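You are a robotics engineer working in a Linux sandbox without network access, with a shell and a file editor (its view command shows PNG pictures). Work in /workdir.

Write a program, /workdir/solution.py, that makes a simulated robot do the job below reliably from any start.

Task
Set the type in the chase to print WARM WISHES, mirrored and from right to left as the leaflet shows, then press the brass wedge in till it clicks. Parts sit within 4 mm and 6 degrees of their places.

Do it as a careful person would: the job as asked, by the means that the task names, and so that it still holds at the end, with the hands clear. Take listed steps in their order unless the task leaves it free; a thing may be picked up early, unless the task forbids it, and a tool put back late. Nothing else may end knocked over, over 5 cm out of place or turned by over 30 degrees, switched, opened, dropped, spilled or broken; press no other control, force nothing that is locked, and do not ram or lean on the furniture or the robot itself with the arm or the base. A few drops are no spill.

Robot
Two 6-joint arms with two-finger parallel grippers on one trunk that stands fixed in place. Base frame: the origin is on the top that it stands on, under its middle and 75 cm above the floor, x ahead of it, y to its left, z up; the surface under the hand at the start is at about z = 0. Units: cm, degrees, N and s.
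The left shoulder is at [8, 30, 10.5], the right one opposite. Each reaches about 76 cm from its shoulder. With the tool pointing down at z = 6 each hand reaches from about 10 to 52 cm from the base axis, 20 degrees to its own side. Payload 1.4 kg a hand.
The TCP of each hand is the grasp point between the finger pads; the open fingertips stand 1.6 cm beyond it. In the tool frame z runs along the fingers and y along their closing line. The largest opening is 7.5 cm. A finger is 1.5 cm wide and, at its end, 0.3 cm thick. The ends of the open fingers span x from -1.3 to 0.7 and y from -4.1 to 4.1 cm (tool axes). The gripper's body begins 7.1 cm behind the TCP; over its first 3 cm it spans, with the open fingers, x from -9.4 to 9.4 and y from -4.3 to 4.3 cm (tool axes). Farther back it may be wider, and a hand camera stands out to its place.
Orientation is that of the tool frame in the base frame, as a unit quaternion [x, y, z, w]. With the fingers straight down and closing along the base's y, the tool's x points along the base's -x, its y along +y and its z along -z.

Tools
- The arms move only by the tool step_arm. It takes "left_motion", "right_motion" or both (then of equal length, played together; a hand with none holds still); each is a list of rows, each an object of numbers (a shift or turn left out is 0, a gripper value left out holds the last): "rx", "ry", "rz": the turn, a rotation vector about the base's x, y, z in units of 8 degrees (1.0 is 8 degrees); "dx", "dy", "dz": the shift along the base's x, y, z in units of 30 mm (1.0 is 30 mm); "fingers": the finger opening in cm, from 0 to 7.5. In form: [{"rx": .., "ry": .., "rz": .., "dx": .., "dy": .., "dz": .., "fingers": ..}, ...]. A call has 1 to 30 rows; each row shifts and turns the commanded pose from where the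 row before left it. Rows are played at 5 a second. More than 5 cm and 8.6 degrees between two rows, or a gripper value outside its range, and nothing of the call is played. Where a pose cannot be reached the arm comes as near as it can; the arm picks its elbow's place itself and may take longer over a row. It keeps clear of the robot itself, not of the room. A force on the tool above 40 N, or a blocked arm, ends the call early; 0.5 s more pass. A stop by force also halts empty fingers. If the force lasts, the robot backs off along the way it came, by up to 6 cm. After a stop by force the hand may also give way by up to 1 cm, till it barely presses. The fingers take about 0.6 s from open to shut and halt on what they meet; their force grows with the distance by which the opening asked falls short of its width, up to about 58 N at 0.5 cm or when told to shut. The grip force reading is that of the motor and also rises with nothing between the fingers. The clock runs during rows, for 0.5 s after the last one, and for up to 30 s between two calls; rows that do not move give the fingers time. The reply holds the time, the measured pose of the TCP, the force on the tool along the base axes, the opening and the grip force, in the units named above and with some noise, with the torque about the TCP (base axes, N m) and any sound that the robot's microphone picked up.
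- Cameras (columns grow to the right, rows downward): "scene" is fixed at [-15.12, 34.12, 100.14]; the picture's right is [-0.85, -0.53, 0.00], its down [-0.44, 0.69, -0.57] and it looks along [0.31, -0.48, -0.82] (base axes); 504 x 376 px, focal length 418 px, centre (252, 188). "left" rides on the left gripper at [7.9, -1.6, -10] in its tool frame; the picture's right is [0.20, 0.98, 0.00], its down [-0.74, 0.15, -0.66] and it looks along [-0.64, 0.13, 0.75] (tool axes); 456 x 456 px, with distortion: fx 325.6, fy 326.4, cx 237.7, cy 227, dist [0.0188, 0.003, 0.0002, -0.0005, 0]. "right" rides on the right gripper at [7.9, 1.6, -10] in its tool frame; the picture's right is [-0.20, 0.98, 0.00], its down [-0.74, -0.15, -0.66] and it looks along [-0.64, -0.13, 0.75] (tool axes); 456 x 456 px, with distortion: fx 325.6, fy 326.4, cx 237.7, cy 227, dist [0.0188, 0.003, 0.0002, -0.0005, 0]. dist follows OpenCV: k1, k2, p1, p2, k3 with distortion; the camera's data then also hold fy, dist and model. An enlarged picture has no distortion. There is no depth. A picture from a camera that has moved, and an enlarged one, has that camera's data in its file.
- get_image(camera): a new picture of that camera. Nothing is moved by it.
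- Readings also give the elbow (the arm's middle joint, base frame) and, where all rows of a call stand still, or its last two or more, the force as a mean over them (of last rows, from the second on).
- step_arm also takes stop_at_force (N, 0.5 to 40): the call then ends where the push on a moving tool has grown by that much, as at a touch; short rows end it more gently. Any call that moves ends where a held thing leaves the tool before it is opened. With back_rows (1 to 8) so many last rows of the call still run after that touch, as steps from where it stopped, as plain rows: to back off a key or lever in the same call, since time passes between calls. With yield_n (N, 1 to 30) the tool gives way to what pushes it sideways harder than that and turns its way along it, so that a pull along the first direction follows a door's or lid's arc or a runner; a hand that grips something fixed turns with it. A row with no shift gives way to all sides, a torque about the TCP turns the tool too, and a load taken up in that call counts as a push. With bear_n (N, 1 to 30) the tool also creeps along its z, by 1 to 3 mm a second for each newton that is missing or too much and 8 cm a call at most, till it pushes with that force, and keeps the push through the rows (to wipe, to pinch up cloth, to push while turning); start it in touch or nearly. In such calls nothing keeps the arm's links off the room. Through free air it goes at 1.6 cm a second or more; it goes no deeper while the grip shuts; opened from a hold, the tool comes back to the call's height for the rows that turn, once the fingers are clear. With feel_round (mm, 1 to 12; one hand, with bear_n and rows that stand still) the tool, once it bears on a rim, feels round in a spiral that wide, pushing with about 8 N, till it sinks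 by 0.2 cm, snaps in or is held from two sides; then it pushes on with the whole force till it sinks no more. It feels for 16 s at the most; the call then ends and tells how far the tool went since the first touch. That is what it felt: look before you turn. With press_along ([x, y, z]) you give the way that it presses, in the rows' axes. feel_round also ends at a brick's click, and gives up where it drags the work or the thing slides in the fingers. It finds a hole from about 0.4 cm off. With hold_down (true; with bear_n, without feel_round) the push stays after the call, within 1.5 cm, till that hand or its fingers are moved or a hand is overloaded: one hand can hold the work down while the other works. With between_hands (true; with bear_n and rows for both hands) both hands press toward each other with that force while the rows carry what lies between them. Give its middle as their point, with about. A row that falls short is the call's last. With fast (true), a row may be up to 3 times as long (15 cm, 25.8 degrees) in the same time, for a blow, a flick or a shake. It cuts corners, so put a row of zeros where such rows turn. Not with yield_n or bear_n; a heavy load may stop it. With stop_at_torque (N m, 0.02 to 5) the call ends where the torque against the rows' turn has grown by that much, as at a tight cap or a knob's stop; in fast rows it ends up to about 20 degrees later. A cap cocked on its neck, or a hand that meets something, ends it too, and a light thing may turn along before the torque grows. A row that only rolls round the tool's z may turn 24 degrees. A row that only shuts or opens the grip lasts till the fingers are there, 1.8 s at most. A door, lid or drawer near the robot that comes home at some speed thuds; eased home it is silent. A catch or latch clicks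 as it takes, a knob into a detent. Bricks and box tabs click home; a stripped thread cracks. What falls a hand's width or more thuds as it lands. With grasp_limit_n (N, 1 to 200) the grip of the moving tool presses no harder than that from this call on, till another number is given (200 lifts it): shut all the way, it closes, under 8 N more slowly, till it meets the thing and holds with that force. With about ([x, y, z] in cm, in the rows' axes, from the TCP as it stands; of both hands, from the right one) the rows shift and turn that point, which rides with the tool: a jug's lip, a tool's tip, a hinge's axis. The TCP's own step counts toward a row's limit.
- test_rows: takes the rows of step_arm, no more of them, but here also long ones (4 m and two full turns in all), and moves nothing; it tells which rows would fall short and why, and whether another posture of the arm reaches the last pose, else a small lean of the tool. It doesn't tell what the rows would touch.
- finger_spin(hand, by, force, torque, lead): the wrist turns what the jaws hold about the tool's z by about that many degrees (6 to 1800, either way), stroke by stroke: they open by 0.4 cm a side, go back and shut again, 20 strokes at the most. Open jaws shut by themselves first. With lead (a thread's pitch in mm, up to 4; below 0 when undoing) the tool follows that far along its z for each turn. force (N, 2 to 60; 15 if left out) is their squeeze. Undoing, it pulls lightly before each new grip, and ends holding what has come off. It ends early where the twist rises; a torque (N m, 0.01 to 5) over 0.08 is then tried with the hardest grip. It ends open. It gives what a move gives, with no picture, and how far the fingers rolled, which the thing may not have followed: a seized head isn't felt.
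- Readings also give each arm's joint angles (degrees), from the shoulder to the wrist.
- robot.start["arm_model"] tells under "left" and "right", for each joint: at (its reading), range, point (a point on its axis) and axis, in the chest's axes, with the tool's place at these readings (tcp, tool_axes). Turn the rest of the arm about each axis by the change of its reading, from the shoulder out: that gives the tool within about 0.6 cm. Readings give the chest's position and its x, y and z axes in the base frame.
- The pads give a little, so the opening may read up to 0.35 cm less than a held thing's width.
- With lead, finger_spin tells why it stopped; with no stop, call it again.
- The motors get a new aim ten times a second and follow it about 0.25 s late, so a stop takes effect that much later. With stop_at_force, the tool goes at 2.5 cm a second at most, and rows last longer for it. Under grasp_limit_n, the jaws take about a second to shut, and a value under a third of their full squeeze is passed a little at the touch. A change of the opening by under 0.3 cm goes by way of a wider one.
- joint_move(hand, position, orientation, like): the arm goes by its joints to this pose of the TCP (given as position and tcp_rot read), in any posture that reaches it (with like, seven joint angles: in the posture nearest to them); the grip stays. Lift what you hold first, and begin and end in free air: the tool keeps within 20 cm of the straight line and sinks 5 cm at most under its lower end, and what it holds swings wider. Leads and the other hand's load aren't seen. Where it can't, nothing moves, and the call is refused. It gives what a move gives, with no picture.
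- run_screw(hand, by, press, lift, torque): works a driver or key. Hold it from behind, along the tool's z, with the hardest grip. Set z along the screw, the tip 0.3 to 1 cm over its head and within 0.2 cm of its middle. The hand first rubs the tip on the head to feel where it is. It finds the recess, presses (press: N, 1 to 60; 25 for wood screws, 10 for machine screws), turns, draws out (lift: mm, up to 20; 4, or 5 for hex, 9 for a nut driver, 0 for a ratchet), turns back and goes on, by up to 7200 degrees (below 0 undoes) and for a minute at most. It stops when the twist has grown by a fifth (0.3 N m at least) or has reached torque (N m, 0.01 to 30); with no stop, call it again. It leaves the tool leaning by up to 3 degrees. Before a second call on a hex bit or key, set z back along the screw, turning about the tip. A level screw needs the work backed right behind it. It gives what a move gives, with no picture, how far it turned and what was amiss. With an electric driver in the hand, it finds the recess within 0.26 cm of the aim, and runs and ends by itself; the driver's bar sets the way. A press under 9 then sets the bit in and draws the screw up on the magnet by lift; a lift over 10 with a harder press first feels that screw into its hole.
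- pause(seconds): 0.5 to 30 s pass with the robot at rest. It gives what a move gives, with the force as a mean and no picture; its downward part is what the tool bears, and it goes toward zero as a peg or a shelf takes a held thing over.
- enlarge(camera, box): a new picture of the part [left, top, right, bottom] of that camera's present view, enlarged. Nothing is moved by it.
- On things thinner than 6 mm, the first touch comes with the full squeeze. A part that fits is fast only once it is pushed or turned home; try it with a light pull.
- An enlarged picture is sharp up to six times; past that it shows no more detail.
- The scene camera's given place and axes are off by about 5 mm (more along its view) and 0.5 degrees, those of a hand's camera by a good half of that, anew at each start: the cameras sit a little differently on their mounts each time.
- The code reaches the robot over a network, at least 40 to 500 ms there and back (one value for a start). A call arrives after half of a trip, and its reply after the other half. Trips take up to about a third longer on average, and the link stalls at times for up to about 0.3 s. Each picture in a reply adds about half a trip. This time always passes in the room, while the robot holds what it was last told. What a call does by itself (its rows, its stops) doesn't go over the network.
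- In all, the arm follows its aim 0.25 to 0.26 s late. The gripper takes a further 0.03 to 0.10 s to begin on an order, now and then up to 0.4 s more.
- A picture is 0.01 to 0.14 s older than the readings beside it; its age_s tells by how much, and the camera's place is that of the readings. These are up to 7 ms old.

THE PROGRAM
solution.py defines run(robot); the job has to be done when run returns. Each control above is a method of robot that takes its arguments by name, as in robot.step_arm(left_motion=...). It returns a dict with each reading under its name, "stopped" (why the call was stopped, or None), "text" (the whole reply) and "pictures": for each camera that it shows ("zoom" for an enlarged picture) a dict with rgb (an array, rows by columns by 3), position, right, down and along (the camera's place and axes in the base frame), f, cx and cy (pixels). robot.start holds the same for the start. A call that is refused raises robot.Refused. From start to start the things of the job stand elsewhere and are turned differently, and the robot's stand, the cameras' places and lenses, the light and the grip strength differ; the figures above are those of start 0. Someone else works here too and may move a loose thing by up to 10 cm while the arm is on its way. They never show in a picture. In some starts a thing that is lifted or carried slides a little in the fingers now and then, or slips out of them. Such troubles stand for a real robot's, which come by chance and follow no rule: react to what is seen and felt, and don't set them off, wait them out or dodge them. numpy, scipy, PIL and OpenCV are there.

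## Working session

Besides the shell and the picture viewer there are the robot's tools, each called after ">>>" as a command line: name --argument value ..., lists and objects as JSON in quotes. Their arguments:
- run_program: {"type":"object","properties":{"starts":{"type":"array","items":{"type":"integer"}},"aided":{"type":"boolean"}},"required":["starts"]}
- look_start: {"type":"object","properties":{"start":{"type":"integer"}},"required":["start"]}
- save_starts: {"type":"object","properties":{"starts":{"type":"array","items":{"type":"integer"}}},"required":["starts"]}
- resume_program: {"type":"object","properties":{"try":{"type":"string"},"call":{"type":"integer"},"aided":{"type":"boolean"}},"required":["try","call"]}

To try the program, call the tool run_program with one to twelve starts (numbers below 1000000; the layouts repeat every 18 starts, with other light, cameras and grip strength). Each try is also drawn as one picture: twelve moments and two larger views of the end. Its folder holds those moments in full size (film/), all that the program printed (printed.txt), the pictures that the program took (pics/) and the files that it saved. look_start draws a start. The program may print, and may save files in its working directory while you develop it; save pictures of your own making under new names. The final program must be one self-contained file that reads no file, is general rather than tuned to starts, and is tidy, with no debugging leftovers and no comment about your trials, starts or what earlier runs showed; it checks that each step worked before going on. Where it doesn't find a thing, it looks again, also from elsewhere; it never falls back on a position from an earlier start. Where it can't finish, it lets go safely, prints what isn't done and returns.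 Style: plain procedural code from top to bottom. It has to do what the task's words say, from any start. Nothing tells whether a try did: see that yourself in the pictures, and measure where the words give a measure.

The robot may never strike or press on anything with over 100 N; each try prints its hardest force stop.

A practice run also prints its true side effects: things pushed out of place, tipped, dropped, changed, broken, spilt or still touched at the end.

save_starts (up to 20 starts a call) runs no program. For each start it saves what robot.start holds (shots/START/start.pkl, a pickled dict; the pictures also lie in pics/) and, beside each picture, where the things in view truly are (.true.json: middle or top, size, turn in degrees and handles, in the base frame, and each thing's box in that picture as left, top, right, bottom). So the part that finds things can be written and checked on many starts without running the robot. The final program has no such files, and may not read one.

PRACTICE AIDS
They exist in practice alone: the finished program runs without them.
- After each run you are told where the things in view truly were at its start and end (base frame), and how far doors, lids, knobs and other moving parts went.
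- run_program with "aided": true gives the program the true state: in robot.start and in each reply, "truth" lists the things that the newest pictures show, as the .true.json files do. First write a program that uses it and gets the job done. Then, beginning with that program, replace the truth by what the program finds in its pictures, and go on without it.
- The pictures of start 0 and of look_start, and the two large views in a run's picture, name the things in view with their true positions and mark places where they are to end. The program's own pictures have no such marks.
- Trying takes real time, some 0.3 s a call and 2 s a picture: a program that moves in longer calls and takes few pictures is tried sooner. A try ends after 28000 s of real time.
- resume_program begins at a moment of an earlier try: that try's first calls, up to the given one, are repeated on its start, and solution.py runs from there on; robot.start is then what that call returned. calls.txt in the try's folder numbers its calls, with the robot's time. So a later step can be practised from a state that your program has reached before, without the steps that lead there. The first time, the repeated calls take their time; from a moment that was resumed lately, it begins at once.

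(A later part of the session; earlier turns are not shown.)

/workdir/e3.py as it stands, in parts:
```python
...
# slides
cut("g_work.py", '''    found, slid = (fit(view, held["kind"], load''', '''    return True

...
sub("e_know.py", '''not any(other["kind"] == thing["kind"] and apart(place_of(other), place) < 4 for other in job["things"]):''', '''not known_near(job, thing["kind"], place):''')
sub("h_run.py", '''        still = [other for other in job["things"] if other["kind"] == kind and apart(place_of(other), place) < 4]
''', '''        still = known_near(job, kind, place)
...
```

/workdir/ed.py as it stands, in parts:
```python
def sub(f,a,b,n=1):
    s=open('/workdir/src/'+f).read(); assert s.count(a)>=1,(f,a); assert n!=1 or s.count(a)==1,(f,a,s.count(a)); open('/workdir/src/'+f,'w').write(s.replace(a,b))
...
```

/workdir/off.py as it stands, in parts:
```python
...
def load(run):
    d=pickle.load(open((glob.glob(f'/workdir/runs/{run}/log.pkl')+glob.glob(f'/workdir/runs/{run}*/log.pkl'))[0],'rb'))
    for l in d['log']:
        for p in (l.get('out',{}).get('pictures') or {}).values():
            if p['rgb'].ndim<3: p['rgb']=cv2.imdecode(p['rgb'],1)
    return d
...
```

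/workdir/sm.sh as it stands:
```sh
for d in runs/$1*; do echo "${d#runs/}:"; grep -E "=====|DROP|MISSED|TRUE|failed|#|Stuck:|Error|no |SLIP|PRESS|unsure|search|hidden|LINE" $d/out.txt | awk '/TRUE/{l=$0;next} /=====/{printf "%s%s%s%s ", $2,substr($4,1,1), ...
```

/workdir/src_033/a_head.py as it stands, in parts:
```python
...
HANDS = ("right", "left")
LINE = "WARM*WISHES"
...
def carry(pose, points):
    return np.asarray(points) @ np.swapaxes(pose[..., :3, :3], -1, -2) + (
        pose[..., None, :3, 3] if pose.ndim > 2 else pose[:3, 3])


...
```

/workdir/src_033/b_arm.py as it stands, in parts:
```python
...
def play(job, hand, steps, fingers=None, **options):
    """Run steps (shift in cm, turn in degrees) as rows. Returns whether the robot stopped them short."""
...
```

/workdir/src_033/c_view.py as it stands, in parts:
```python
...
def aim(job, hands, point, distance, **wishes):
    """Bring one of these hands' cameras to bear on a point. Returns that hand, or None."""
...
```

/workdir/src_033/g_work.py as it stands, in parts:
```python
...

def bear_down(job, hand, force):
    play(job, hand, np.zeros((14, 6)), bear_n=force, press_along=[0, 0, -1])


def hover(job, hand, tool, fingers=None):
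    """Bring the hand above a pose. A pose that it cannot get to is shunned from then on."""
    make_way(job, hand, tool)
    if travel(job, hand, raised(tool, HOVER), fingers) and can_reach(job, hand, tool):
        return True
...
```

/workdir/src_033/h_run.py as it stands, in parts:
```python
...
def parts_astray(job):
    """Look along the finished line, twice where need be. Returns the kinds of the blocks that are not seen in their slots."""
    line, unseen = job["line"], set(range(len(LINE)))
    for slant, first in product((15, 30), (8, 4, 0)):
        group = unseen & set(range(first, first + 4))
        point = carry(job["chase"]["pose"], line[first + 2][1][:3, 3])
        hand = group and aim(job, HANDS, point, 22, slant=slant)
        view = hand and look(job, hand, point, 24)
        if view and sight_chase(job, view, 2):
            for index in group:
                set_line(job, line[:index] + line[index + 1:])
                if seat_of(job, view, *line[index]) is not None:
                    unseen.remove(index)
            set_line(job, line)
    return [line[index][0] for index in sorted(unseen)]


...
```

View /workdir/pics/a.png

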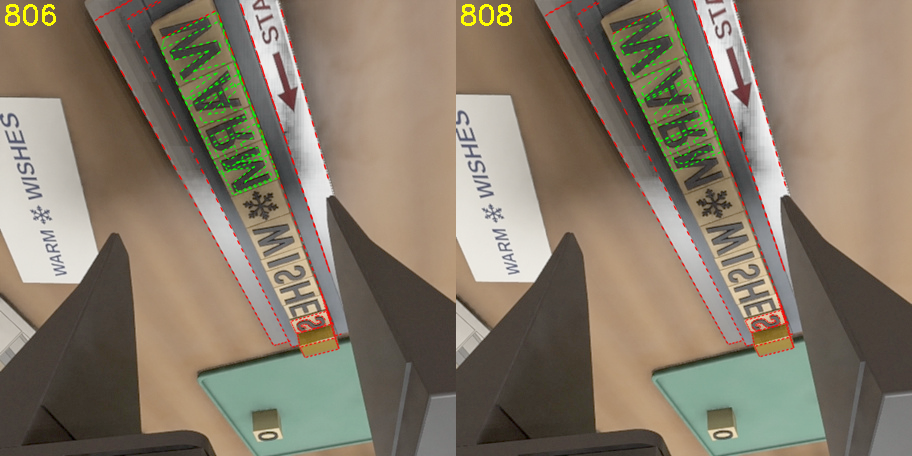

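```bash
cd /workdir && python - <<'E'
from ed import *
sub("g_work.py", '''def bear_down(job, hand, force):
    play(job, hand, np.zeros((14, 6)), bear_n=force, press_along=[0, 0, -1])
''', '''def bear_down(job, hand, force):
    """Press down with a force, and then take the push back."""
    idle = job["now"][hand + "_ft_force"][2]
    play(job, hand, np.zeros((14, 6)), bear_n=force, press_along=[0, 0, -1])
    for _ in range(4):
        if job["now"][hand + "_ft_force"][2] > idle + 3:
            play(job, hand, [np.r_[0.25 * Z, 0, 0, 0]])
''')
sub("h_run.py", '''    """Look along the finished line, twice where need be. Returns the kinds of the blocks that are not seen in their slots."""
    line, unseen = job["line"], set(range(len(LINE)))
    for slant, first in product((15, 30), (8, 4, 0)):
        group = unseen & set(range(first, first + 4))
        point = carry(job["chase"]["pose"], line[first + 2][1][:3, 3])
        hand = group and aim(job, HANDS, point, 22, slant=slant)
''', '''    """Look at the finished line from above and, where need be, from its sides. Returns the kinds not seen in their slots."""
    line, unseen, across = job["line"], set(range(len(LINE))), job["chase"]["pose"][:3, 1]
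    for wishes, first in product(({}, {"slant": 25, "toward": across}, {"slant": 25, "toward": -across}), (8, 4, 0)):
        group = unseen & set(range(first, first + 4))
        point = carry(job["chase"]["pose"], line[first + 2][1][:3, 3])
        hand = group and aim(job, HANDS, point, 22, **wishes)
''')
E
sh mk.sh; python fin.py; sed -n 1,79p src/f_plan.py; sed -n 135,199p src/f_plan.py
```

```text
2088 lines; longest 138 ; over 125: 18
# ---------------------------------------------------------------- choosing grips and places

FACES = np.array([np.eye(4), spin(Y, 90), spin(Y, -90), spin(X, 90), spin(X, -90), spin(X, 180)])
TURNS_TO_GO = (0, 1, 1, 1, 1, 2)
LEANS = (0, 14, -12, 26, -24, 36, -31, 43)
HOVER, SPREAD = 6.0, 1.7


def face_of(pose):
    """Which of the six ways to lie is nearest to a pose; 0 is upright."""
    return int(np.argmax(FACES[:, 2, :3] @ pose[2, :3]))


def levelled(kind, pose):
    """A thing's pose without the small tilt and depth that are only errors of sight."""
    up = pose[:3, :3] @ FACES[face_of(pose), 2, :3]
    if up[2] < np.cos(np.radians(9)):
        return pose
    turn = offset(np.r_[0, 0, 0, np.degrees(np.cross(up, Z))]) @ pose
    flat = resting(kind, turn, middle_of(kind, pose))
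    return raised(flat, max(0.0, (middle_of(kind, pose) - middle_of(kind, flat))[2]))


def grips_on(kind, face):
    """The ways to grip a thing that lies on a face.

    A grip for the line closes across the block's depth, stays above the rails and off the block before it.
    """
    grips = []
    for quarter, lean in product(range(4), LEANS):
        stand = resting(kind, spin(Z, 90 * quarter) @ FACES[face], np.zeros(3))
        long, thick, high = np.abs(stand[:3, :3]) @ np.minimum(SHAPES[kind]["size"], WEDGE_TOP if kind == WEDGE else [9, 9, BODY])
        tool = spin(Y, 180 - lean)
        finger = carry(tool, FINGER_EDGE)[:, ::2]
        tip = high - (1.45 if kind == WEDGE else 0.85) if face == 0 else max(0.3, high / 2 - 0.5)
        place = np.array([0, tip - finger[:, 1].min()])
        pad, low = (cv2.intersectConvexConvex(np.float32(finger + place), np.float32(ring(9, top, 0)[:, :2]))[1][:, 0]
                    for top in (high, BODY))
        place[0] = -(pad[:, 0].mean() if face == 0 else finger[1:4:2, 0].mean())
        for_line = face == 0 and quarter % 2 == 0
        if for_line:
            place[0] -= stand[0, 0] * max(0, ((low[:, 0] + place[0]) * stand[0, 0]).max() - long / 2 + 0.1)
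        area = cv2.intersectConvexConvex(np.float32(finger + place), np.float32(ring(long / 2, high, 0)[:, :2]))[0]
        if area > 0.4:
            tool = shift(place[0], 0, place[1]) @ tool
            flipped = face_of(spin(Y, 90 * np.sign(lean)) @ stand) if abs(lean) > 30 else face
            grips.append({"kind": kind, "in_hand": inverse(tool) @ stand, "width": thick, "lean": lean, "face": face,
                          "flipped": flipped if TURNS_TO_GO[flipped] < TURNS_TO_GO[face] else None,
                          "for_line": for_line, "loose": False, "cost": abs(lean) / 20 + 4 * max(0, 1 - area)})
    return grips


def obstacles(job, point, but=None):
    """The boxes of all that lies near a point."""
    things = [(thing["kind"], thing["pose"]) for thing in job["things"] if thing is not but and (thing["sure"] or thing["scale"] > 15)]
    things = [(kind, levelled(kind, pose)) for kind, pose in things if apart(pose[:3, 3], point).min() < 18]
    return [box for kind, pose in things + [(CHASE, job["chase"]["pose"])] for box in boxes_of(kind, pose)]


def reach_cost(job, hand, tools, width, boxes, lift=0.0):
    """How awkward it is to bring the hand down to each of these poses; infinite where it cannot be done."""
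    arm, cost = job[hand], np.full(len(tools), np.inf)
    gaps = table_gap(job, hand, raised(tools, lift), width, boxes)
    good = np.flatnonzero((gaps > 0.02) & (carry(tools, FINGER_EDGE)[..., 2].min(1) > 0.15)
                          & (apart(tools[:, :3, 3], arm["points"][0]) < 68))
    cost[good] = 2 * np.clip(0.6 - gaps[good], 0, 1)
    for height in (0, HOVER):
        if len(good):
            joints, spare = joints_for(arm, raised(tools[good], height))
            room = room_gap(job, hand, joints, width, other_arm=False)
            cost[good] += np.clip(14 - spare, 0, 14) / 6 + np.clip(3 - room, 0, 3) ** 2 / 4 + 6 * np.clip(1.2 - room, 0, 1)
            cost[good[(spare < 3) | (room < 0.2)]] = np.inf
            good = good[np.isfinite(cost[good])]
    for shunned_hand, tool in job["shunned"]:
        alike = (np.abs(tools[:, :3, 3] - tool[:3, 3]).max(1) < 2) & (np.abs(tools - tool)[:, :3, :3].max((1, 2)) < 0.15)
        cost[alike] += 10 * (shunned_hand == hand)
    return cost


def grip_costs(job, grips, poses, boxes):
    """For each grip and each pose of the thing, the cost of holding it so."""
    return np.array([grip["cost"] + reach_cost(job, grip["hand"], poses @ inverse(grip["in_hand"]), grip["width"] + SPREAD, boxes)
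                     for grip in grips]).reshape(len(grips), len(poses))


def free_spots(job, near):
    """Points on bare wood with room around them, the ones nearest to a point first."""
    bare = cv2.distanceTransform((job["wood"] & ~job["tray"]).astype(np.uint8), cv2.DIST_L2, 5) * PITCH
    free = (bare > 2.5) & (job["room"] > 8) & ~over_chase(job, CELLS, 4.5) & (CELLS[..., 0] > 6)
    for thing in job["things"]:
        free &= apart(CELLS, place_of(thing)) > 6.5
    reach = [apart(CELLS, job[hand]["points"][0]) for hand in HANDS]
    cost = apart(CELLS, near) + 2 * np.abs(np.minimum(*reach) - 31) + np.clip(np.maximum(*reach) - 45, 0, 12)
    cost = np.where(free, cost + 10 * np.clip(3.5 - bare, 0, 1), np.inf)
    spots = []
    while len(spots) < 12 and cost.min() < np.inf:
        spots.append(CELLS[np.unravel_index(cost.argmin(), cost.shape)])
        cost[apart(CELLS, spots[-1]) < 5] = np.inf
    return np.array(spots)


def plan_move(job, thing):
    """The next move for a thing as (grip, pose to put it down in), or None. The pose is None for the line.

    A thing that cannot go into the line at once is put where it lies better, and turned toward upright.
    """
    kind = thing["kind"]
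    pose, place = levelled(kind, thing["pose"]), place_of(thing)
    face, boxes = face_of(pose), obstacles(job, place, thing)
    to_line = line_grips(job, kind)
    best = np.inf, None
    if tilt(pose) < 12 and to_line:
        costs = grip_costs(job, to_line, pose[None], boxes)[:, 0]
        if costs.min() < np.inf:
            best = costs.min() - 4, (to_line[costs.argmin()], None)
        if best[0] < min(grip["cost"] for grip in to_line):
            return best[1]
    grips = any_grips(kind, face)
    costs = grip_costs(job, grips, pose[None], boxes)[:, 0]
    if costs.min() > 9:
        grips += loose_grips(job, kind, pose, boxes)
        costs = grip_costs(job, grips, pose[None], boxes)[:, 0]
    spots = free_spots(job, (place + job["chase"]["pose"][:3, 3]) / 2)
    if not len(spots):
        return best[1]
    spots = np.repeat(spots, 12, axis=0)
    turns, boxes = spin(Z, np.arange(len(spots)) * 30.0), obstacles(job, spots, thing)
    onward = {}
    for rank, index in enumerate(np.argsort(costs)[:np.isfinite(costs).sum()]):
        grip = grips[index]
        ends = [(face, 0)] * (rank < 8) + [(grip["flipped"], short) for short in (0, 7, 13, 19) if grip["flipped"] is not None]
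        for end, short in ends:
            if end not in onward:
                useful = to_line if end == 0 else [item for item in any_grips(kind, end) if item["flipped"] is not None]
                later = grip_costs(job, useful, resting(kind, turns @ FACES[end], spots), boxes)
                onward[end] = 25 * TURNS_TO_GO[end] + later.min(0, initial=15)
            lag = spin(grip["in_hand"][1, :3], -short * np.sign(grip["lean"]))
            puts = resting(kind, turns @ (pose if grip["loose"] else FACES[end] @ lag), spots)
            total = (costs[index] + short / 3 + onward[end] + np.arange(len(spots)) / 150
                     + grip_costs(job, [grip], puts, boxes)[0])
            if total.min() < best[0]:
                best = total.min(), (grip, puts[total.argmin()])
    return best[1]
```

>>> resume_program --try "runs/033_start156" --call 1 --aided true

```text
start 156: the program crashed; ended at 0 s after 0 calls; force stops 0; side effects: none; picture: runs/034_start156/film.png
truly, at the start (base frame, cm): type chase middle [29.6, -2.9, 0.9], turned -86.0 degrees; letter w block middle [3.9, 8.7, 1.2], turned 117.0 degrees; letter a block middle [11.9, -10.2, 1.2], turned -140.0 degrees; letter r block middle [18.4, -3.7, 1.2], turned 98.0 degrees; letter m block middle [40.9, -8.5, 1.4], turned 21.0 degrees; snowflake block middle [20.3, 6.6, 1.2], turned 55.0 degrees; letter w block middle [18.0, -9.4, 1.2], turned -76.0 degrees; letter i block middle [43.5, 24.4, 1.2], turned 91.0 degrees; letter s block middle [13.6, -16.2, 1.2], turned -4.0 degrees; letter h block middle [13.8, 5.8, 1.2], turned -21.0 degrees; letter e block middle [42.1, 35.0, 1.2], turned 33.0 degrees; letter s block middle [43.7, -24.7, 1.2], turned -1.0 degrees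; brass wedge middle [37.6, 3.2, 1.6], turned -91.0 degrees; letter o block middle [35.5, 21.5, 1.6], turned -96.0 degrees; letter t block middle [29.5, -28.5, 1.6], turned -88.0 degrees; red type tray middle [29.5, -28.5, 0.4], turned -90.0 degrees
truly, at the end (base frame, cm): type chase middle [29.6, -2.9, 0.9], turned -86.0 degrees; letter w block middle [3.9, 8.7, 1.2], turned 117.0 degrees; letter a block middle [11.9, -10.2, 1.2], turned -140.0 degrees; letter r block middle [18.4, -3.7, 1.2], turned 98.0 degrees; letter m block middle [40.9, -8.5, 1.4], turned 21.0 degrees; snowflake block middle [20.3, 6.6, 1.2], turned 55.0 degrees; letter w block middle [18.0, -9.4, 1.2], turned -76.0 degrees; letter i block middle [43.5, 24.4, 1.2], turned 91.0 degrees; letter s block middle [13.6, -16.2, 1.2], turned -4.0 degrees; letter h block middle [13.8, 5.8, 1.2], turned -21.0 degrees; letter e block middle [42.1, 35.0, 1.2], turned 33.0 degrees; letter s block middle [43.7, -24.7, 1.2], turned -1.0 degrees; brass wedge middle [37.6, 3.2, 1.6], turned -91.0 degrees; letter o block middle [35.5, 21.5, 1.6], turned -96.0 degrees; letter t block middle [29.5, -28.5, 1.6], turned -88.0 degrees; red type tray middle [29.5, -28.5, 0.4], turned -90.0 degrees
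Traceback (most recent call last):
  File "solution.py", line 2184, in run
    robot=Spy(robot); t0=time.time(); job=new_job(robot)
                                          ~~~~~~~^^^^^^^
  File "solution.py", line 997, in new_job
    job.update({hand: arm_from(robot.start, hand) for hand in HANDS})
                      ~~~~~~~~^^^^^^^^^^^^^^^^^^^
  File "solution.py", line 162, in arm_from
    lens = inverse(pose_in(start, hand)) @ camera_of(start["pictures"][hand])
                                                     ~~~~~~~~~~~~~~~~~^^^^^^
KeyError: 'right'
```

>>> run_program --starts '[162,163,165,168,169,170,171,173]' --aided true

```text
start 162: the program ran to its end; ended at 738 s after 682 calls; force stops 0; side effects: none; picture: runs/035_start162/film.png
truly, at the start (base frame, cm): type chase middle [26.5, -24.7, 0.9], turned -90.0 degrees; letter w block middle [27.0, 6.3, 1.6], turned -135.0 degrees; letter a block middle [10.8, -54.7, 1.2], turned 125.0 degrees; letter r block middle [53.7, 7.8, 1.2], turned -31.0 degrees; letter m block middle [46.8, -57.0, 1.2], turned -127.0 degrees; snowflake block middle [11.0, -11.4, 1.2], turned -83.0 degrees; letter w block middle [5.4, -48.6, 1.2], turned -167.0 degrees; letter i block middle [33.7, -11.4, 1.2], turned -154.0 degrees; letter s block middle [36.1, -28.1, 1.4], turned 129.0 degrees; letter h block middle [14.7, -23.5, 1.2], turned -175.0 degrees; letter e block middle [11.4, 4.8, 1.2], turned 168.0 degrees; letter s block middle [42.0, -38.5, 1.2], turned -62.0 degrees; brass wedge middle [41.6, -10.9, 1.6], turned -18.0 degrees; round album tag middle [44.5, 24.0, 1.8], turned -86.0 degrees; snowflake stud middle [32.8, 29.5, 0.4], turned -90.0 degrees; printed proof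 card middle [38.4, -22.2, 0.1], turned -93.0 degrees
truly, at the end (base frame, cm): type chase middle [26.5, -24.7, 0.9], turned -90.0 degrees; letter w block middle [26.5, -23.8, 2.0], turned -90.0 degrees; letter a block middle [26.5, -32.3, 2.0], turned -90.0 degrees; letter r block middle [26.5, -30.4, 2.0], turned -90.0 degrees; letter m block middle [26.5, -28.4, 2.0], turned -90.0 degrees; snowflake block middle [26.5, -26.2, 2.0], turned 90.0 degrees; letter w block middle [26.5, -34.5, 2.0], turned -90.0 degrees; letter i block middle [26.5, -22.1, 2.0], turned -90.0 degrees; letter s block middle [26.5, -16.1, 2.0], turned -89.0 degrees; letter h block middle [26.5, -19.2, 2.0], turned -89.0 degrees; letter e block middle [26.5, -17.6, 2.0], turned -89.0 degrees; letter s block middle [26.5, -20.8, 2.0], turned -90.0 degrees; brass wedge middle [26.5, -14.4, 2.4], turned 91.0 degrees; printed proof card middle [38.4, -22.2, 0.1], turned -93.0 degrees; letter t block middle [29.5, -48.5, 1.6], turned -88.0 degrees; red type tray middle [29.5, -48.5, 0.4], turned -90.0 degrees
The line is set and the wedge has clicked home.
916

start 163: the program ran to its end; ended at 803 s after 704 calls; force stops 0; side effects: none; picture: runs/035_start163/film.png
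truly, at the start (base frame, cm): type chase middle [26.5, -13.5, 0.9], turned -90.0 degrees; letter w block middle [9.1, -10.5, 1.2], turned 61.0 degrees; letter a block middle [14.7, -16.5, 1.2], turned -130.0 degrees; letter r block middle [31.0, 5.8, 1.6], turned 34.0 degrees; letter m block middle [14.9, -36.9, 1.2], turned 106.0 degrees; snowflake block middle [44.6, 19.3, 1.2], turned 4.0 degrees; letter w block middle [40.9, -52.9, 1.2], turned 31.0 degrees; letter i block middle [9.7, 8.9, 1.2], turned -98.0 degrees; letter s block middle [38.0, -32.1, 1.6], turned 5.0 degrees; letter h block middle [37.8, -22.4, 1.4], turned -149.0 degrees; letter e block middle [35.1, -8.2, 1.2], turned 84.0 degrees; letter s block middle [16.4, -22.0, 1.2], turned -8.0 degrees; brass wedge middle [40.6, -5.9, 1.6], turned 109.0 degrees; round album tag middle [44.5, 34.0, 1.8], turned -86.0 degrees; paper leaf spray middle [31.0, 32.5, 1.1], turned -90.0 degrees; leaf rest middle [31.0, 32.5, 0.4], turned -90.0 degrees
truly, at the end (base frame, cm): type chase middle [26.5, -13.5, 0.9], turned -90.0 degrees; letter w block middle [26.5, -23.3, 2.0], turned -90.0 degrees; letter a block middle [26.5, -21.1, 2.0], turned -90.0 degrees; letter r block middle [26.5, -19.2, 2.0], turned -90.0 degrees; letter m block middle [26.5, -17.2, 2.0], turned -90.0 degrees; snowflake block middle [26.5, -15.0, 2.0], turned -90.0 degrees; letter w block middle [26.5, -12.6, 2.0], turned -90.0 degrees; letter i block middle [26.5, -10.9, 2.0], turned -90.0 degrees; letter s block middle [26.5, -4.9, 2.0], turned -90.0 degrees; letter h block middle [26.5, -8.0, 2.0], turned -90.0 degrees; letter e block middle [26.5, -6.4, 2.0], turned -90.0 degrees; letter s block middle [26.5, -9.6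, 2.0], turned -90.0 degrees; brass wedge middle [26.5, -3.2, 2.4], turned 89.0 degrees; paper leaf spray middle [31.0, 32.5, 1.1], turned -90.0 degrees; leaf rest middle [31.0, 32.5, 0.4], turned -90.0 degrees; snowflake stud middle [32.8, 39.5, 0.4], turned -90.0 degrees
The line is set and the wedge has clicked home.
945

start 165: the program ran to its end; ended at 1191 s after 736 calls; force stops 0; side effects: none; picture: runs/035_start165/film.png
truly, at the start (base frame, cm): type chase middle [28.9, -13.4, 0.9], turned -95.0 degrees; letter w block middle [26.6, 7.5, 1.6], turned -96.0 degrees; letter a block middle [39.5, -8.3, 1.2], turned -13.0 degrees; letter r block middle [45.7, 19.5, 1.2], turned 89.0 degrees; letter m block middle [16.6, -33.7, 1.2], turned -96.0 degrees; snowflake block middle [44.6, -2.7, 1.2], turned -64.0 degrees; letter w block middle [17.4, -4.5, 1.2], turned -123.0 degrees; letter i block middle [9.0, 7.0, 1.2], turned 88.0 degrees; letter s block middle [38.6, -36.7, 1.6], turned -102.0 degrees; letter h block middle [37.9, -44.6, 1.6], turned 57.0 degrees; letter e block middle [35.0, 6.3, 1.6], turned 30.0 degrees; brass wedge middle [40.0, -1.5, 1.6], turned -80.0 degrees; round album tag middle [44.5, 34.0, 1.8], turned -86.0 degrees; paper leaf spray middle [31.0, 32.5, 1.1], turned -90.0 degrees; leaf rest middle [31.0, 32.5, 0.4], turned -90.0 degrees; snowflake stud middle [32.8, 39.5, 0.4], turned -90.0 degrees
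truly, at the end (base frame, cm): type chase middle [28.9, -13.4, 0.9], turned -95.0 degrees; letter w block middle [28.1, -23.2, 2.0], turned -95.0 degrees; letter a block middle [28.3, -20.9, 2.0], turned -95.0 degrees; letter r block middle [28.4, -19.1, 2.0], turned -95.0 degrees; letter m block middle [28.6, -17.1, 2.0], turned -95.0 degrees; snowflake block middle [28.7, -14.8, 2.0], turned -95.0 degrees; letter w block middle [29.0, -12.5, 2.0], turned -95.0 degrees; letter i block middle [29.1, -10.7, 2.0], turned 85.0 degrees; letter s block middle [29.2, -9.5, 2.0], turned -95.0 degrees; letter h block middle [29.3, -7.9, 2.0], turned -95.0 degrees; letter e block middle [29.4, -6.3, 2.0], turned -95.0 degrees; letter s block middle [29.5, -4.8, 2.0], turned -94.0 degrees; brass wedge middle [29.7, -3.1, 2.4], turned -96.0 degrees; paper leaf spray middle [31.0, 32.5, 1.1], turned -90.0 degrees; leaf rest middle [31.0, 32.5, 0.4], turned -90.0 degrees; snowflake stud middle [32.8, 39.5, 0.4], turned -90.0 degrees
The line is set and the wedge has clicked home.
1289

start 168: the program ran to its end; ended at 1239 s after 725 calls; force stops 0; side effects: none; picture: runs/035_start168/film.png
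truly, at the start (base frame, cm): type chase middle [26.5, -3.5, 0.9], turned -90.0 degrees; letter w block middle [40.2, 35.2, 1.2], turned -167.0 degrees; letter a block middle [14.2, -29.0, 1.2], turned 129.0 degrees; letter r block middle [36.2, 1.0, 1.2], turned 0.0 degrees; letter m block middle [30.5, -41.9, 1.2], turned 28.0 degrees; snowflake block middle [30.7, 33.3, 1.2], turned 25.0 degrees; letter w block middle [41.3, 3.7, 1.2], turned -123.0 degrees; letter s block middle [11.2, -13.1, 1.2], turned 56.0 degrees; letter h block middle [16.1, -4.0, 1.2], turned -41.0 degrees; letter e block middle [36.5, -8.5, 1.3], turned 80.0 degrees; letter s block middle [16.1, -19.3, 1.2], turned -98.0 degrees; brass wedge middle [41.8, -3.4, 1.8], turned -21.0 degrees; letter o block middle [35.5, 21.5, 1.6], turned -96.0 degrees; letter t block middle [29.5, -28.5, 1.6], turned -88.0 degrees; red type tray middle [29.5, -28.5, 0.4], turned -90.0 degrees; green type tray middle [29.5, 21.5, 0.4], turned -90.0 degrees
truly, at the end (base frame, cm): type chase middle [26.5, -3.5, 0.9], turned -90.0 degrees; letter w block middle [26.5, -13.3, 2.0], turned -90.0 degrees; letter a block middle [26.5, -11.1, 2.0], turned -90.0 degrees; letter r block middle [26.5, -9.2, 2.0], turned -90.0 degrees; letter m block middle [26.5, -7.2, 2.0], turned -90.0 degrees; snowflake block middle [26.5, -5.0, 2.0], turned -90.0 degrees; letter w block middle [26.5, -2.6, 2.0], turned -90.0 degrees; letter i block middle [26.5, -0.9, 2.0], turned -90.0 degrees; letter s block middle [26.5, 0.4, 2.0], turned -90.0 degrees; letter h block middle [26.5, 2.0, 2.0], turned -90.0 degrees; letter e block middle [26.5, 3.6, 2.0], turned -90.0 degrees; letter s block middle [26.5, 5.1, 2.0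], turned -90.0 degrees; brass wedge middle [26.5, 6.8, 2.4], turned -90.0 degrees; letter o block middle [35.5, 21.5, 1.6], turned -96.0 degrees; green type tray middle [29.5, 21.5, 0.4], turned -90.0 degrees; printed proof card middle [40.3, -10.3, 0.1], turned -88.0 degrees
The line is set and the wedge has clicked home.
1352

start 169: the program ran to its end; ended at 1066 s after 735 calls; force stops 0; side effects: none; picture: runs/035_start169/film.png
truly, at the start (base frame, cm): type chase middle [26.0, -12.2, 0.9], turned -89.0 degrees; letter w block middle [50.1, 11.2, 1.2], turned 7.0 degrees; letter a block middle [5.2, -44.9, 1.2], turned 79.0 degrees; letter r block middle [44.4, -2.1, 1.2], turned 8.0 degrees; letter m block middle [15.3, -37.0, 1.2], turned 85.0 degrees; letter w block middle [33.9, -23.8, 1.2], turned -13.0 degrees; letter i block middle [18.2, -1.3, 1.2], turned 21.0 degrees; letter s block middle [16.7, -21.0, 1.2], turned 47.0 degrees; letter h block middle [43.4, -38.0, 1.2], turned -91.0 degrees; letter e block middle [9.8, -0.3, 1.2], turned 9.0 degrees; letter s block middle [33.2, -16.3, 1.2], turned 135.0 degrees; brass wedge middle [33.5, -11.1, 1.6], turned -37.0 degrees; round album tag middle [44.5, 34.0, 1.8], turned -86.0 degrees; paper leaf spray middle [31.0, 32.5, 1.1], turned -90.0 degrees; leaf rest middle [31.0, 32.5, 0.4], turned -90.0 degrees; snowflake stud middle [32.8, 39.5, 0.4], turned -90.0 degrees
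truly, at the end (base frame, cm): type chase middle [26.0, -12.2, 0.9], turned -89.0 degrees; letter w block middle [26.0, -11.3, 2.0], turned -89.0 degrees; letter a block middle [26.2, -19.8, 2.0], turned -89.0 degrees; letter r block middle [26.1, -17.9, 2.0], turned -89.0 degrees; letter m block middle [26.1, -15.9, 2.0], turned -89.0 degrees; snowflake block middle [26.0, -13.7, 2.0], turned 91.0 degrees; letter w block middle [26.2, -22.0, 2.0], turned -89.0 degrees; letter i block middle [25.9, -9.6, 2.0], turned 91.0 degrees; letter s block middle [25.8, -3.6, 2.0], turned -89.0 degrees; letter h block middle [25.9, -6.7, 2.0], turned -89.0 degrees; letter e block middle [25.9, -5.1, 2.0], turned -89.0 degrees; letter s block middle [26.0, -8.3, 2.0], turned -89.0 degrees; brass wedge middle [25.8, -1.9, 2.4], turned -88.0 degrees; paper leaf spray middle [31.0, 32.5, 1.1], turned -90.0 degrees; paper rose middle [21.5, 33.0, 0.8], turned -90.0 degrees; leaf rest middle [31.0, 32.5, 0.4], turned -90.0 degrees
The line is set and the wedge has clicked home.
1201

start 170: the program ran to its end; ended at 1064 s after 706 calls; force stops 0; side effects: none; picture: runs/035_start170/film.png
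truly, at the start (base frame, cm): type chase middle [22.9, -19.2, 0.9], turned -91.0 degrees; letter w block middle [39.6, 7.9, 1.2], turned 1.0 degrees; letter a block middle [37.8, -38.0, 1.2], turned 108.0 degrees; letter r block middle [22.0, 1.4, 1.6], turned -23.0 degrees; letter m block middle [1.2, -46.8, 1.2], turned -180.0 degrees; letter w block middle [31.2, -29.1, 1.2], turned 79.0 degrees; letter i block middle [9.0, 9.1, 1.2], turned -180.0 degrees; letter s block middle [39.4, -17.5, 1.2], turned 6.0 degrees; letter h block middle [23.6, -38.2, 1.6], turned 16.0 degrees; letter e block middle [15.1, -23.6, 1.2], turned -57.0 degrees; letter s block middle [36.0, -25.6, 1.4], turned 174.0 degrees; brass wedge middle [32.9, -11.0, 1.6], turned 152.0 degrees; round album tag middle [39.5, 29.0, 1.8], turned -86.0 degrees; type leaflet middle [53.2, -27.1, 13.3], turned -94.0 degrees; printed proof card middle [35.4, -22.2, 0.1], turned -68.0 degrees; snowflake stud middle [27.8, 34.5, 0.4], turned -90.0 degrees
truly, at the end (base frame, cm): type chase middle [22.9, -19.2, 0.9], turned -91.0 degrees; letter w block middle [22.8, -18.3, 2.0], turned -91.0 degrees; letter a block middle [22.7, -26.8, 2.0], turned -91.0 degrees; letter r block middle [22.8, -24.9, 2.0], turned -91.0 degrees; letter m block middle [22.8, -22.9, 2.0], turned -91.0 degrees; snowflake block middle [22.9, -20.7, 2.0], turned 89.0 degrees; letter w block middle [22.7, -29.0, 2.0], turned -91.0 degrees; letter i block middle [22.9, -16.6, 2.0], turned -91.0 degrees; letter s block middle [22.9, -15.3, 2.0], turned -91.0 degrees; letter h block middle [23.0, -13.7, 2.0], turned -91.0 degrees; letter e block middle [23.0, -12.1, 2.0], turned -91.0 degrees; letter s block middle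 [23.0, -10.6, 2.0], turned -91.0 degrees; brass wedge middle [23.0, -8.9, 2.4], turned -91.0 degrees; paper leaf spray middle [26.0, 27.5, 1.1], turned -90.0 degrees; snowflake stud middle [27.8, 34.5, 0.4], turned -90.0 degrees; leaf rest middle [26.0, 27.5, 0.4], turned -90.0 degrees
The line is set and the wedge has clicked home.
1197

start 171: the program ran to its end; ended at 951 s after 729 calls; force stops 0; side effects: none; picture: runs/035_start171/film.png
truly, at the start (base frame, cm): type chase middle [30.5, -22.2, 0.9], turned -87.0 degrees; letter w block middle [43.6, 4.3, 1.2], turned -120.0 degrees; letter a block middle [18.9, -25.0, 1.2], turned 136.0 degrees; letter r block middle [44.1, -17.9, 1.2], turned -115.0 degrees; letter m block middle [44.5, -31.8, 1.3], turned 149.0 degrees; snowflake block middle [31.1, 4.0, 1.6], turned 151.0 degrees; letter s block middle [13.7, -27.6, 1.2], turned 83.0 degrees; letter h block middle [14.2, -55.2, 1.2], turned 103.0 degrees; letter e block middle [11.9, -7.6, 1.2], turned 3.0 degrees; letter s block middle [40.4, -33.4, 1.4], turned 176.0 degrees; brass wedge middle [38.7, -13.1, 1.6], turned 118.0 degrees; printed proof card middle [40.5, -30.2, 0.1], turned -90.0 degrees; round album tag middle [44.5, 24.0, 1.8], turned -86.0 degrees; snowflake stud middle [32.8, 29.5, 0.4], turned -90.0 degrees; teal album cover middle [44.5, 39.5, 2.3], turned -91.0 degrees; paper leaf spray middle [31.0, 22.5, 1.1], turned -90.0 degrees
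truly, at the end (base frame, cm): type chase middle [30.6, -22.2, 0.9], turned -87.0 degrees; letter w block middle [30.5, -21.3, 2.0], turned -87.0 degrees; letter a block middle [30.9, -29.8, 2.0], turned -87.0 degrees; letter r block middle [30.8, -27.9, 2.0], turned -87.0 degrees; letter m block middle [30.7, -25.9, 2.0], turned -87.0 degrees; snowflake block middle [30.6, -23.7, 2.0], turned -87.0 degrees; letter w block middle [31.0, -32.0, 2.0], turned -87.0 degrees; letter i block middle [30.4, -19.6, 2.0], turned -87.0 degrees; letter s block middle [30.4, -18.3, 2.0], turned -87.0 degrees; letter h block middle [30.3, -16.7, 2.0], turned -87.0 degrees; letter e block middle [30.3, -15.1, 2.0], turned -87.0 degrees; letter s block middle [30.2, -13.6, 2.0], turned -87.0 degrees; brass wedge middle [30.1, -11.9, 2.4], turned 93.0 degrees; printed proof card middle [40.5, -30.2, 0.1], turned -90.0 degrees; letter t block middle [29.5, -48.5, 1.6], turned -88.0 degrees; red type tray middle [29.5, -48.5, 0.4], turned -90.0 degrees
The line is set and the wedge has clicked home.
1130

start 173: the program ran to its end; ended at 991 s after 665 calls; force stops 0; side effects: none; picture: runs/035_start173/film.png
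truly, at the start (base frame, cm): type chase middle [25.4, -23.4, 0.9], turned -90.0 degrees; letter w block middle [46.1, -3.2, 1.2], turned 163.0 degrees; letter a block middle [35.7, -13.1, 1.2], turned 41.0 degrees; letter r block middle [30.2, 0.5, 1.6], turned 152.0 degrees; letter m block middle [33.0, -21.9, 1.2], turned -132.0 degrees; snowflake block middle [15.3, -33.1, 1.2], turned 65.0 degrees; letter w block middle [43.4, -29.2, 1.3], turned 168.0 degrees; letter i block middle [38.7, -26.0, 1.4], turned -46.0 degrees; letter s block middle [43.5, -50.4, 1.2], turned 110.0 degrees; letter e block middle [40.2, 10.6, 1.2], turned -148.0 degrees; brass wedge middle [42.2, -17.8, 1.6], turned 112.0 degrees; printed proof card middle [39.9, -29.2, 0.1], turned -91.0 degrees; round album tag middle [44.5, 24.0, 1.8], turned -86.0 degrees; snowflake stud middle [32.8, 29.5, 0.4], turned -90.0 degrees; teal album cover middle [44.5, 39.5, 2.3], turned -91.0 degrees; yellow word plate middle [31.0, 36.0, 0.4], turned -88.0 degrees
truly, at the end (base frame, cm): type chase middle [25.4, -23.4, 0.9], turned -89.0 degrees; letter w block middle [25.4, -22.5, 2.0], turned -89.0 degrees; letter a block middle [25.4, -31.0, 2.0], turned -89.0 degrees; letter r block middle [25.5, -29.1, 2.0], turned -89.0 degrees; letter m block middle [25.4, -27.1, 2.0], turned -89.0 degrees; snowflake block middle [25.4, -24.9, 2.0], turned 91.0 degrees; letter w block middle [25.5, -33.2, 2.0], turned -89.0 degrees; letter i block middle [25.4, -20.8, 2.0], turned 91.0 degrees; letter s block middle [25.3, -14.8, 2.0], turned -89.0 degrees; letter h block middle [25.3, -17.9, 2.0], turned -89.0 degrees; letter e block middle [25.3, -16.3, 2.0], turned -89.0 degrees; letter s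 block middle [25.4, -19.5, 2.0], turned -89.0 degrees; brass wedge middle [25.3, -13.1, 2.4], turned 91.0 degrees; printed proof card middle [39.9, -29.2, 0.1], turned -91.0 degrees; snowflake stud middle [27.5, 29.5, 0.4], turned -90.0 degrees; snowflake stud middle [32.8, 29.5, 0.4], turned -90.0 degrees
The line is set and the wedge has clicked home.
1068
```

```bash
cd /workdir && cp -r src src_035 && sh sm.sh 035 | sed 's/{ HELD PRESS[^}]*}/HP/' | grep -v "^TRUE" | cut -c1-330; python - <<'E'
import pickle, numpy as np, glob
for d in sorted(glob.glob('runs/035_start*')):
    L=pickle.load(open(d+'/log.pkl','rb'))['log']
    for i,l in enumerate(L):
        if 'bear_n' in l['args']:
            h='left' if 'left_motion' in l['args'] else 'right'
            print(d[5:], [(x['out'][h+'_position'][2], x['out'][h+'_ft_force'][2], x['out'][h+'_gripper_width']) for x in L[i-1:i+5] if x['call']=='step_arm'])
E
```

```text
035_start162:
Wr0 Ar26 Rl36>put Rr0 Mr26>put Mr0 *r0 PICK u*r-12 Wr14 Ir0 Sr14>put Sr0 Hr-12 Er0 Sr0 wedger26 SNAP HP 
035_start163:
Wr0 Ar-12 Rl26 ussMr0 *l26 Wr-24>put Wr14 Ir14 Sr-12>put Sr0 Hr14 Er0>put Er0 Sr0>put Sr0 wedgel26 SNAP HP 
035_start165:
Wr14 Ar0>put Ar0 uusRl0>put Rr0 Mr0 HOVER Mr-31>put Mr0 *l26 Wr0 Ir0 Sr0 Hr26 El14 uuusuSr43>put Sr0>put Sr0 wedgel14 SNAP HP 
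035_start168:
Wl0>put Wr0 Al-31>put Ar-12 Rl14 Mr0>put Mr0 *l14 Wr26 uIl26 Sl14>put Sl0 Hl0 Er14>put El0 Sl26 wedgel26 SNAP HP 
035_start169:
Wr0>put Wr0 uuusssssusssssussAr14>put Ar0 Rl26 Mr0 *l0>put *r0 Wl14 Ir0 Sr0 Hr14 Er14 Sr0>put Sr0 wedger0 SNAP HP 
035_start170:
Wr0 Ar-12 Rr0 uussssssssuMr-12 PICK sMr0 sus*r26 HOVER *l0>put *r0 Wl26 Ir0 Sr0>put Sr0 Hr0>put Hr0 El26 { # 573 step_arm None ["left hand out of reach, approached as far as the arm can: row 7 (row 7: the arm can't t} Sr14 wedger0 SNAP HP 
035_start171:
uuuussWr0 Ar0 Rr36>put Rr0 Mr43>put Mr0 *r0 sssssssssssuusWr26 Il36 Sr-31>put Sr0 Hr26 El26 Sr14 wedger0 SNAP HP 
035_start173:
sssusWr14 Ar0 Rr0 Mr0 *r-12>put *r0 sussssssssssssuWr26 Ir0 Sr0 Hr14 Er26 Sr14 wedger0 SNAP HP 
035_start162 [(4.05, 1.9, 2.52), (3.91, 13.6, 2.51), (3.93, 8.4, 2.51), (3.93, 8.3, 2.51), (3.95, 5.0, 2.51), (3.95, 1.7, 2.51)]
035_start163 [(5.17, -0.6, 2.52), (4.91, 10.6, 2.5), (4.93, 9.3, 2.5), (4.95, 6.1, 2.5), (4.96, 5.5, 2.5), (4.98, 3.0, 2.5)]
035_start165 [(4.77, -1.1, 2.53), (4.56, 10.3, 2.53), (4.56, 7.2, 2.53), (4.6, 5.7, 2.53), (4.61, 3.7, 2.53), (4.62, 3.3, 2.53)]
035_start168 [(3.98, 0.6, 2.53), (3.85, 11.2, 2.53), (3.86, 7.6, 2.53), (3.86, 6.1, 2.53), (3.87, 4.2, 2.53), (3.88, 0.4, 2.53)]
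035_start169 [(4.4, 1.6, 2.49), (4.2, 9.4, 2.49), (4.23, 7.3, 2.49), (4.23, 5.9, 2.49), (4.23, 4.3, 2.49), (3.81, 0.0, 3.62)]
035_start170 [(4.25, 2.6, 2.52), (4.1, 11.1, 2.52), (4.11, 8.7, 2.52), (4.12, 6.5, 2.52), (4.13, 5.0, 2.52), (4.16, 0.6, 3.62)]
035_start171 [(3.84, 0.1, 2.57), (3.61, 10.0, 2.57), (3.63, 7.9, 2.57), (3.64, 5.2, 2.57), (3.65, 4.5, 2.57), (3.66, 2.8, 2.57)]
035_start173 [(4.31, 2.5, 2.55), (4.16, 9.7, 2.55), (4.17, 8.3, 2.55), (4.19, 5.5, 2.55), (3.86, 1.3, 3.63), (9.27, -2.9, 3.63)]
```

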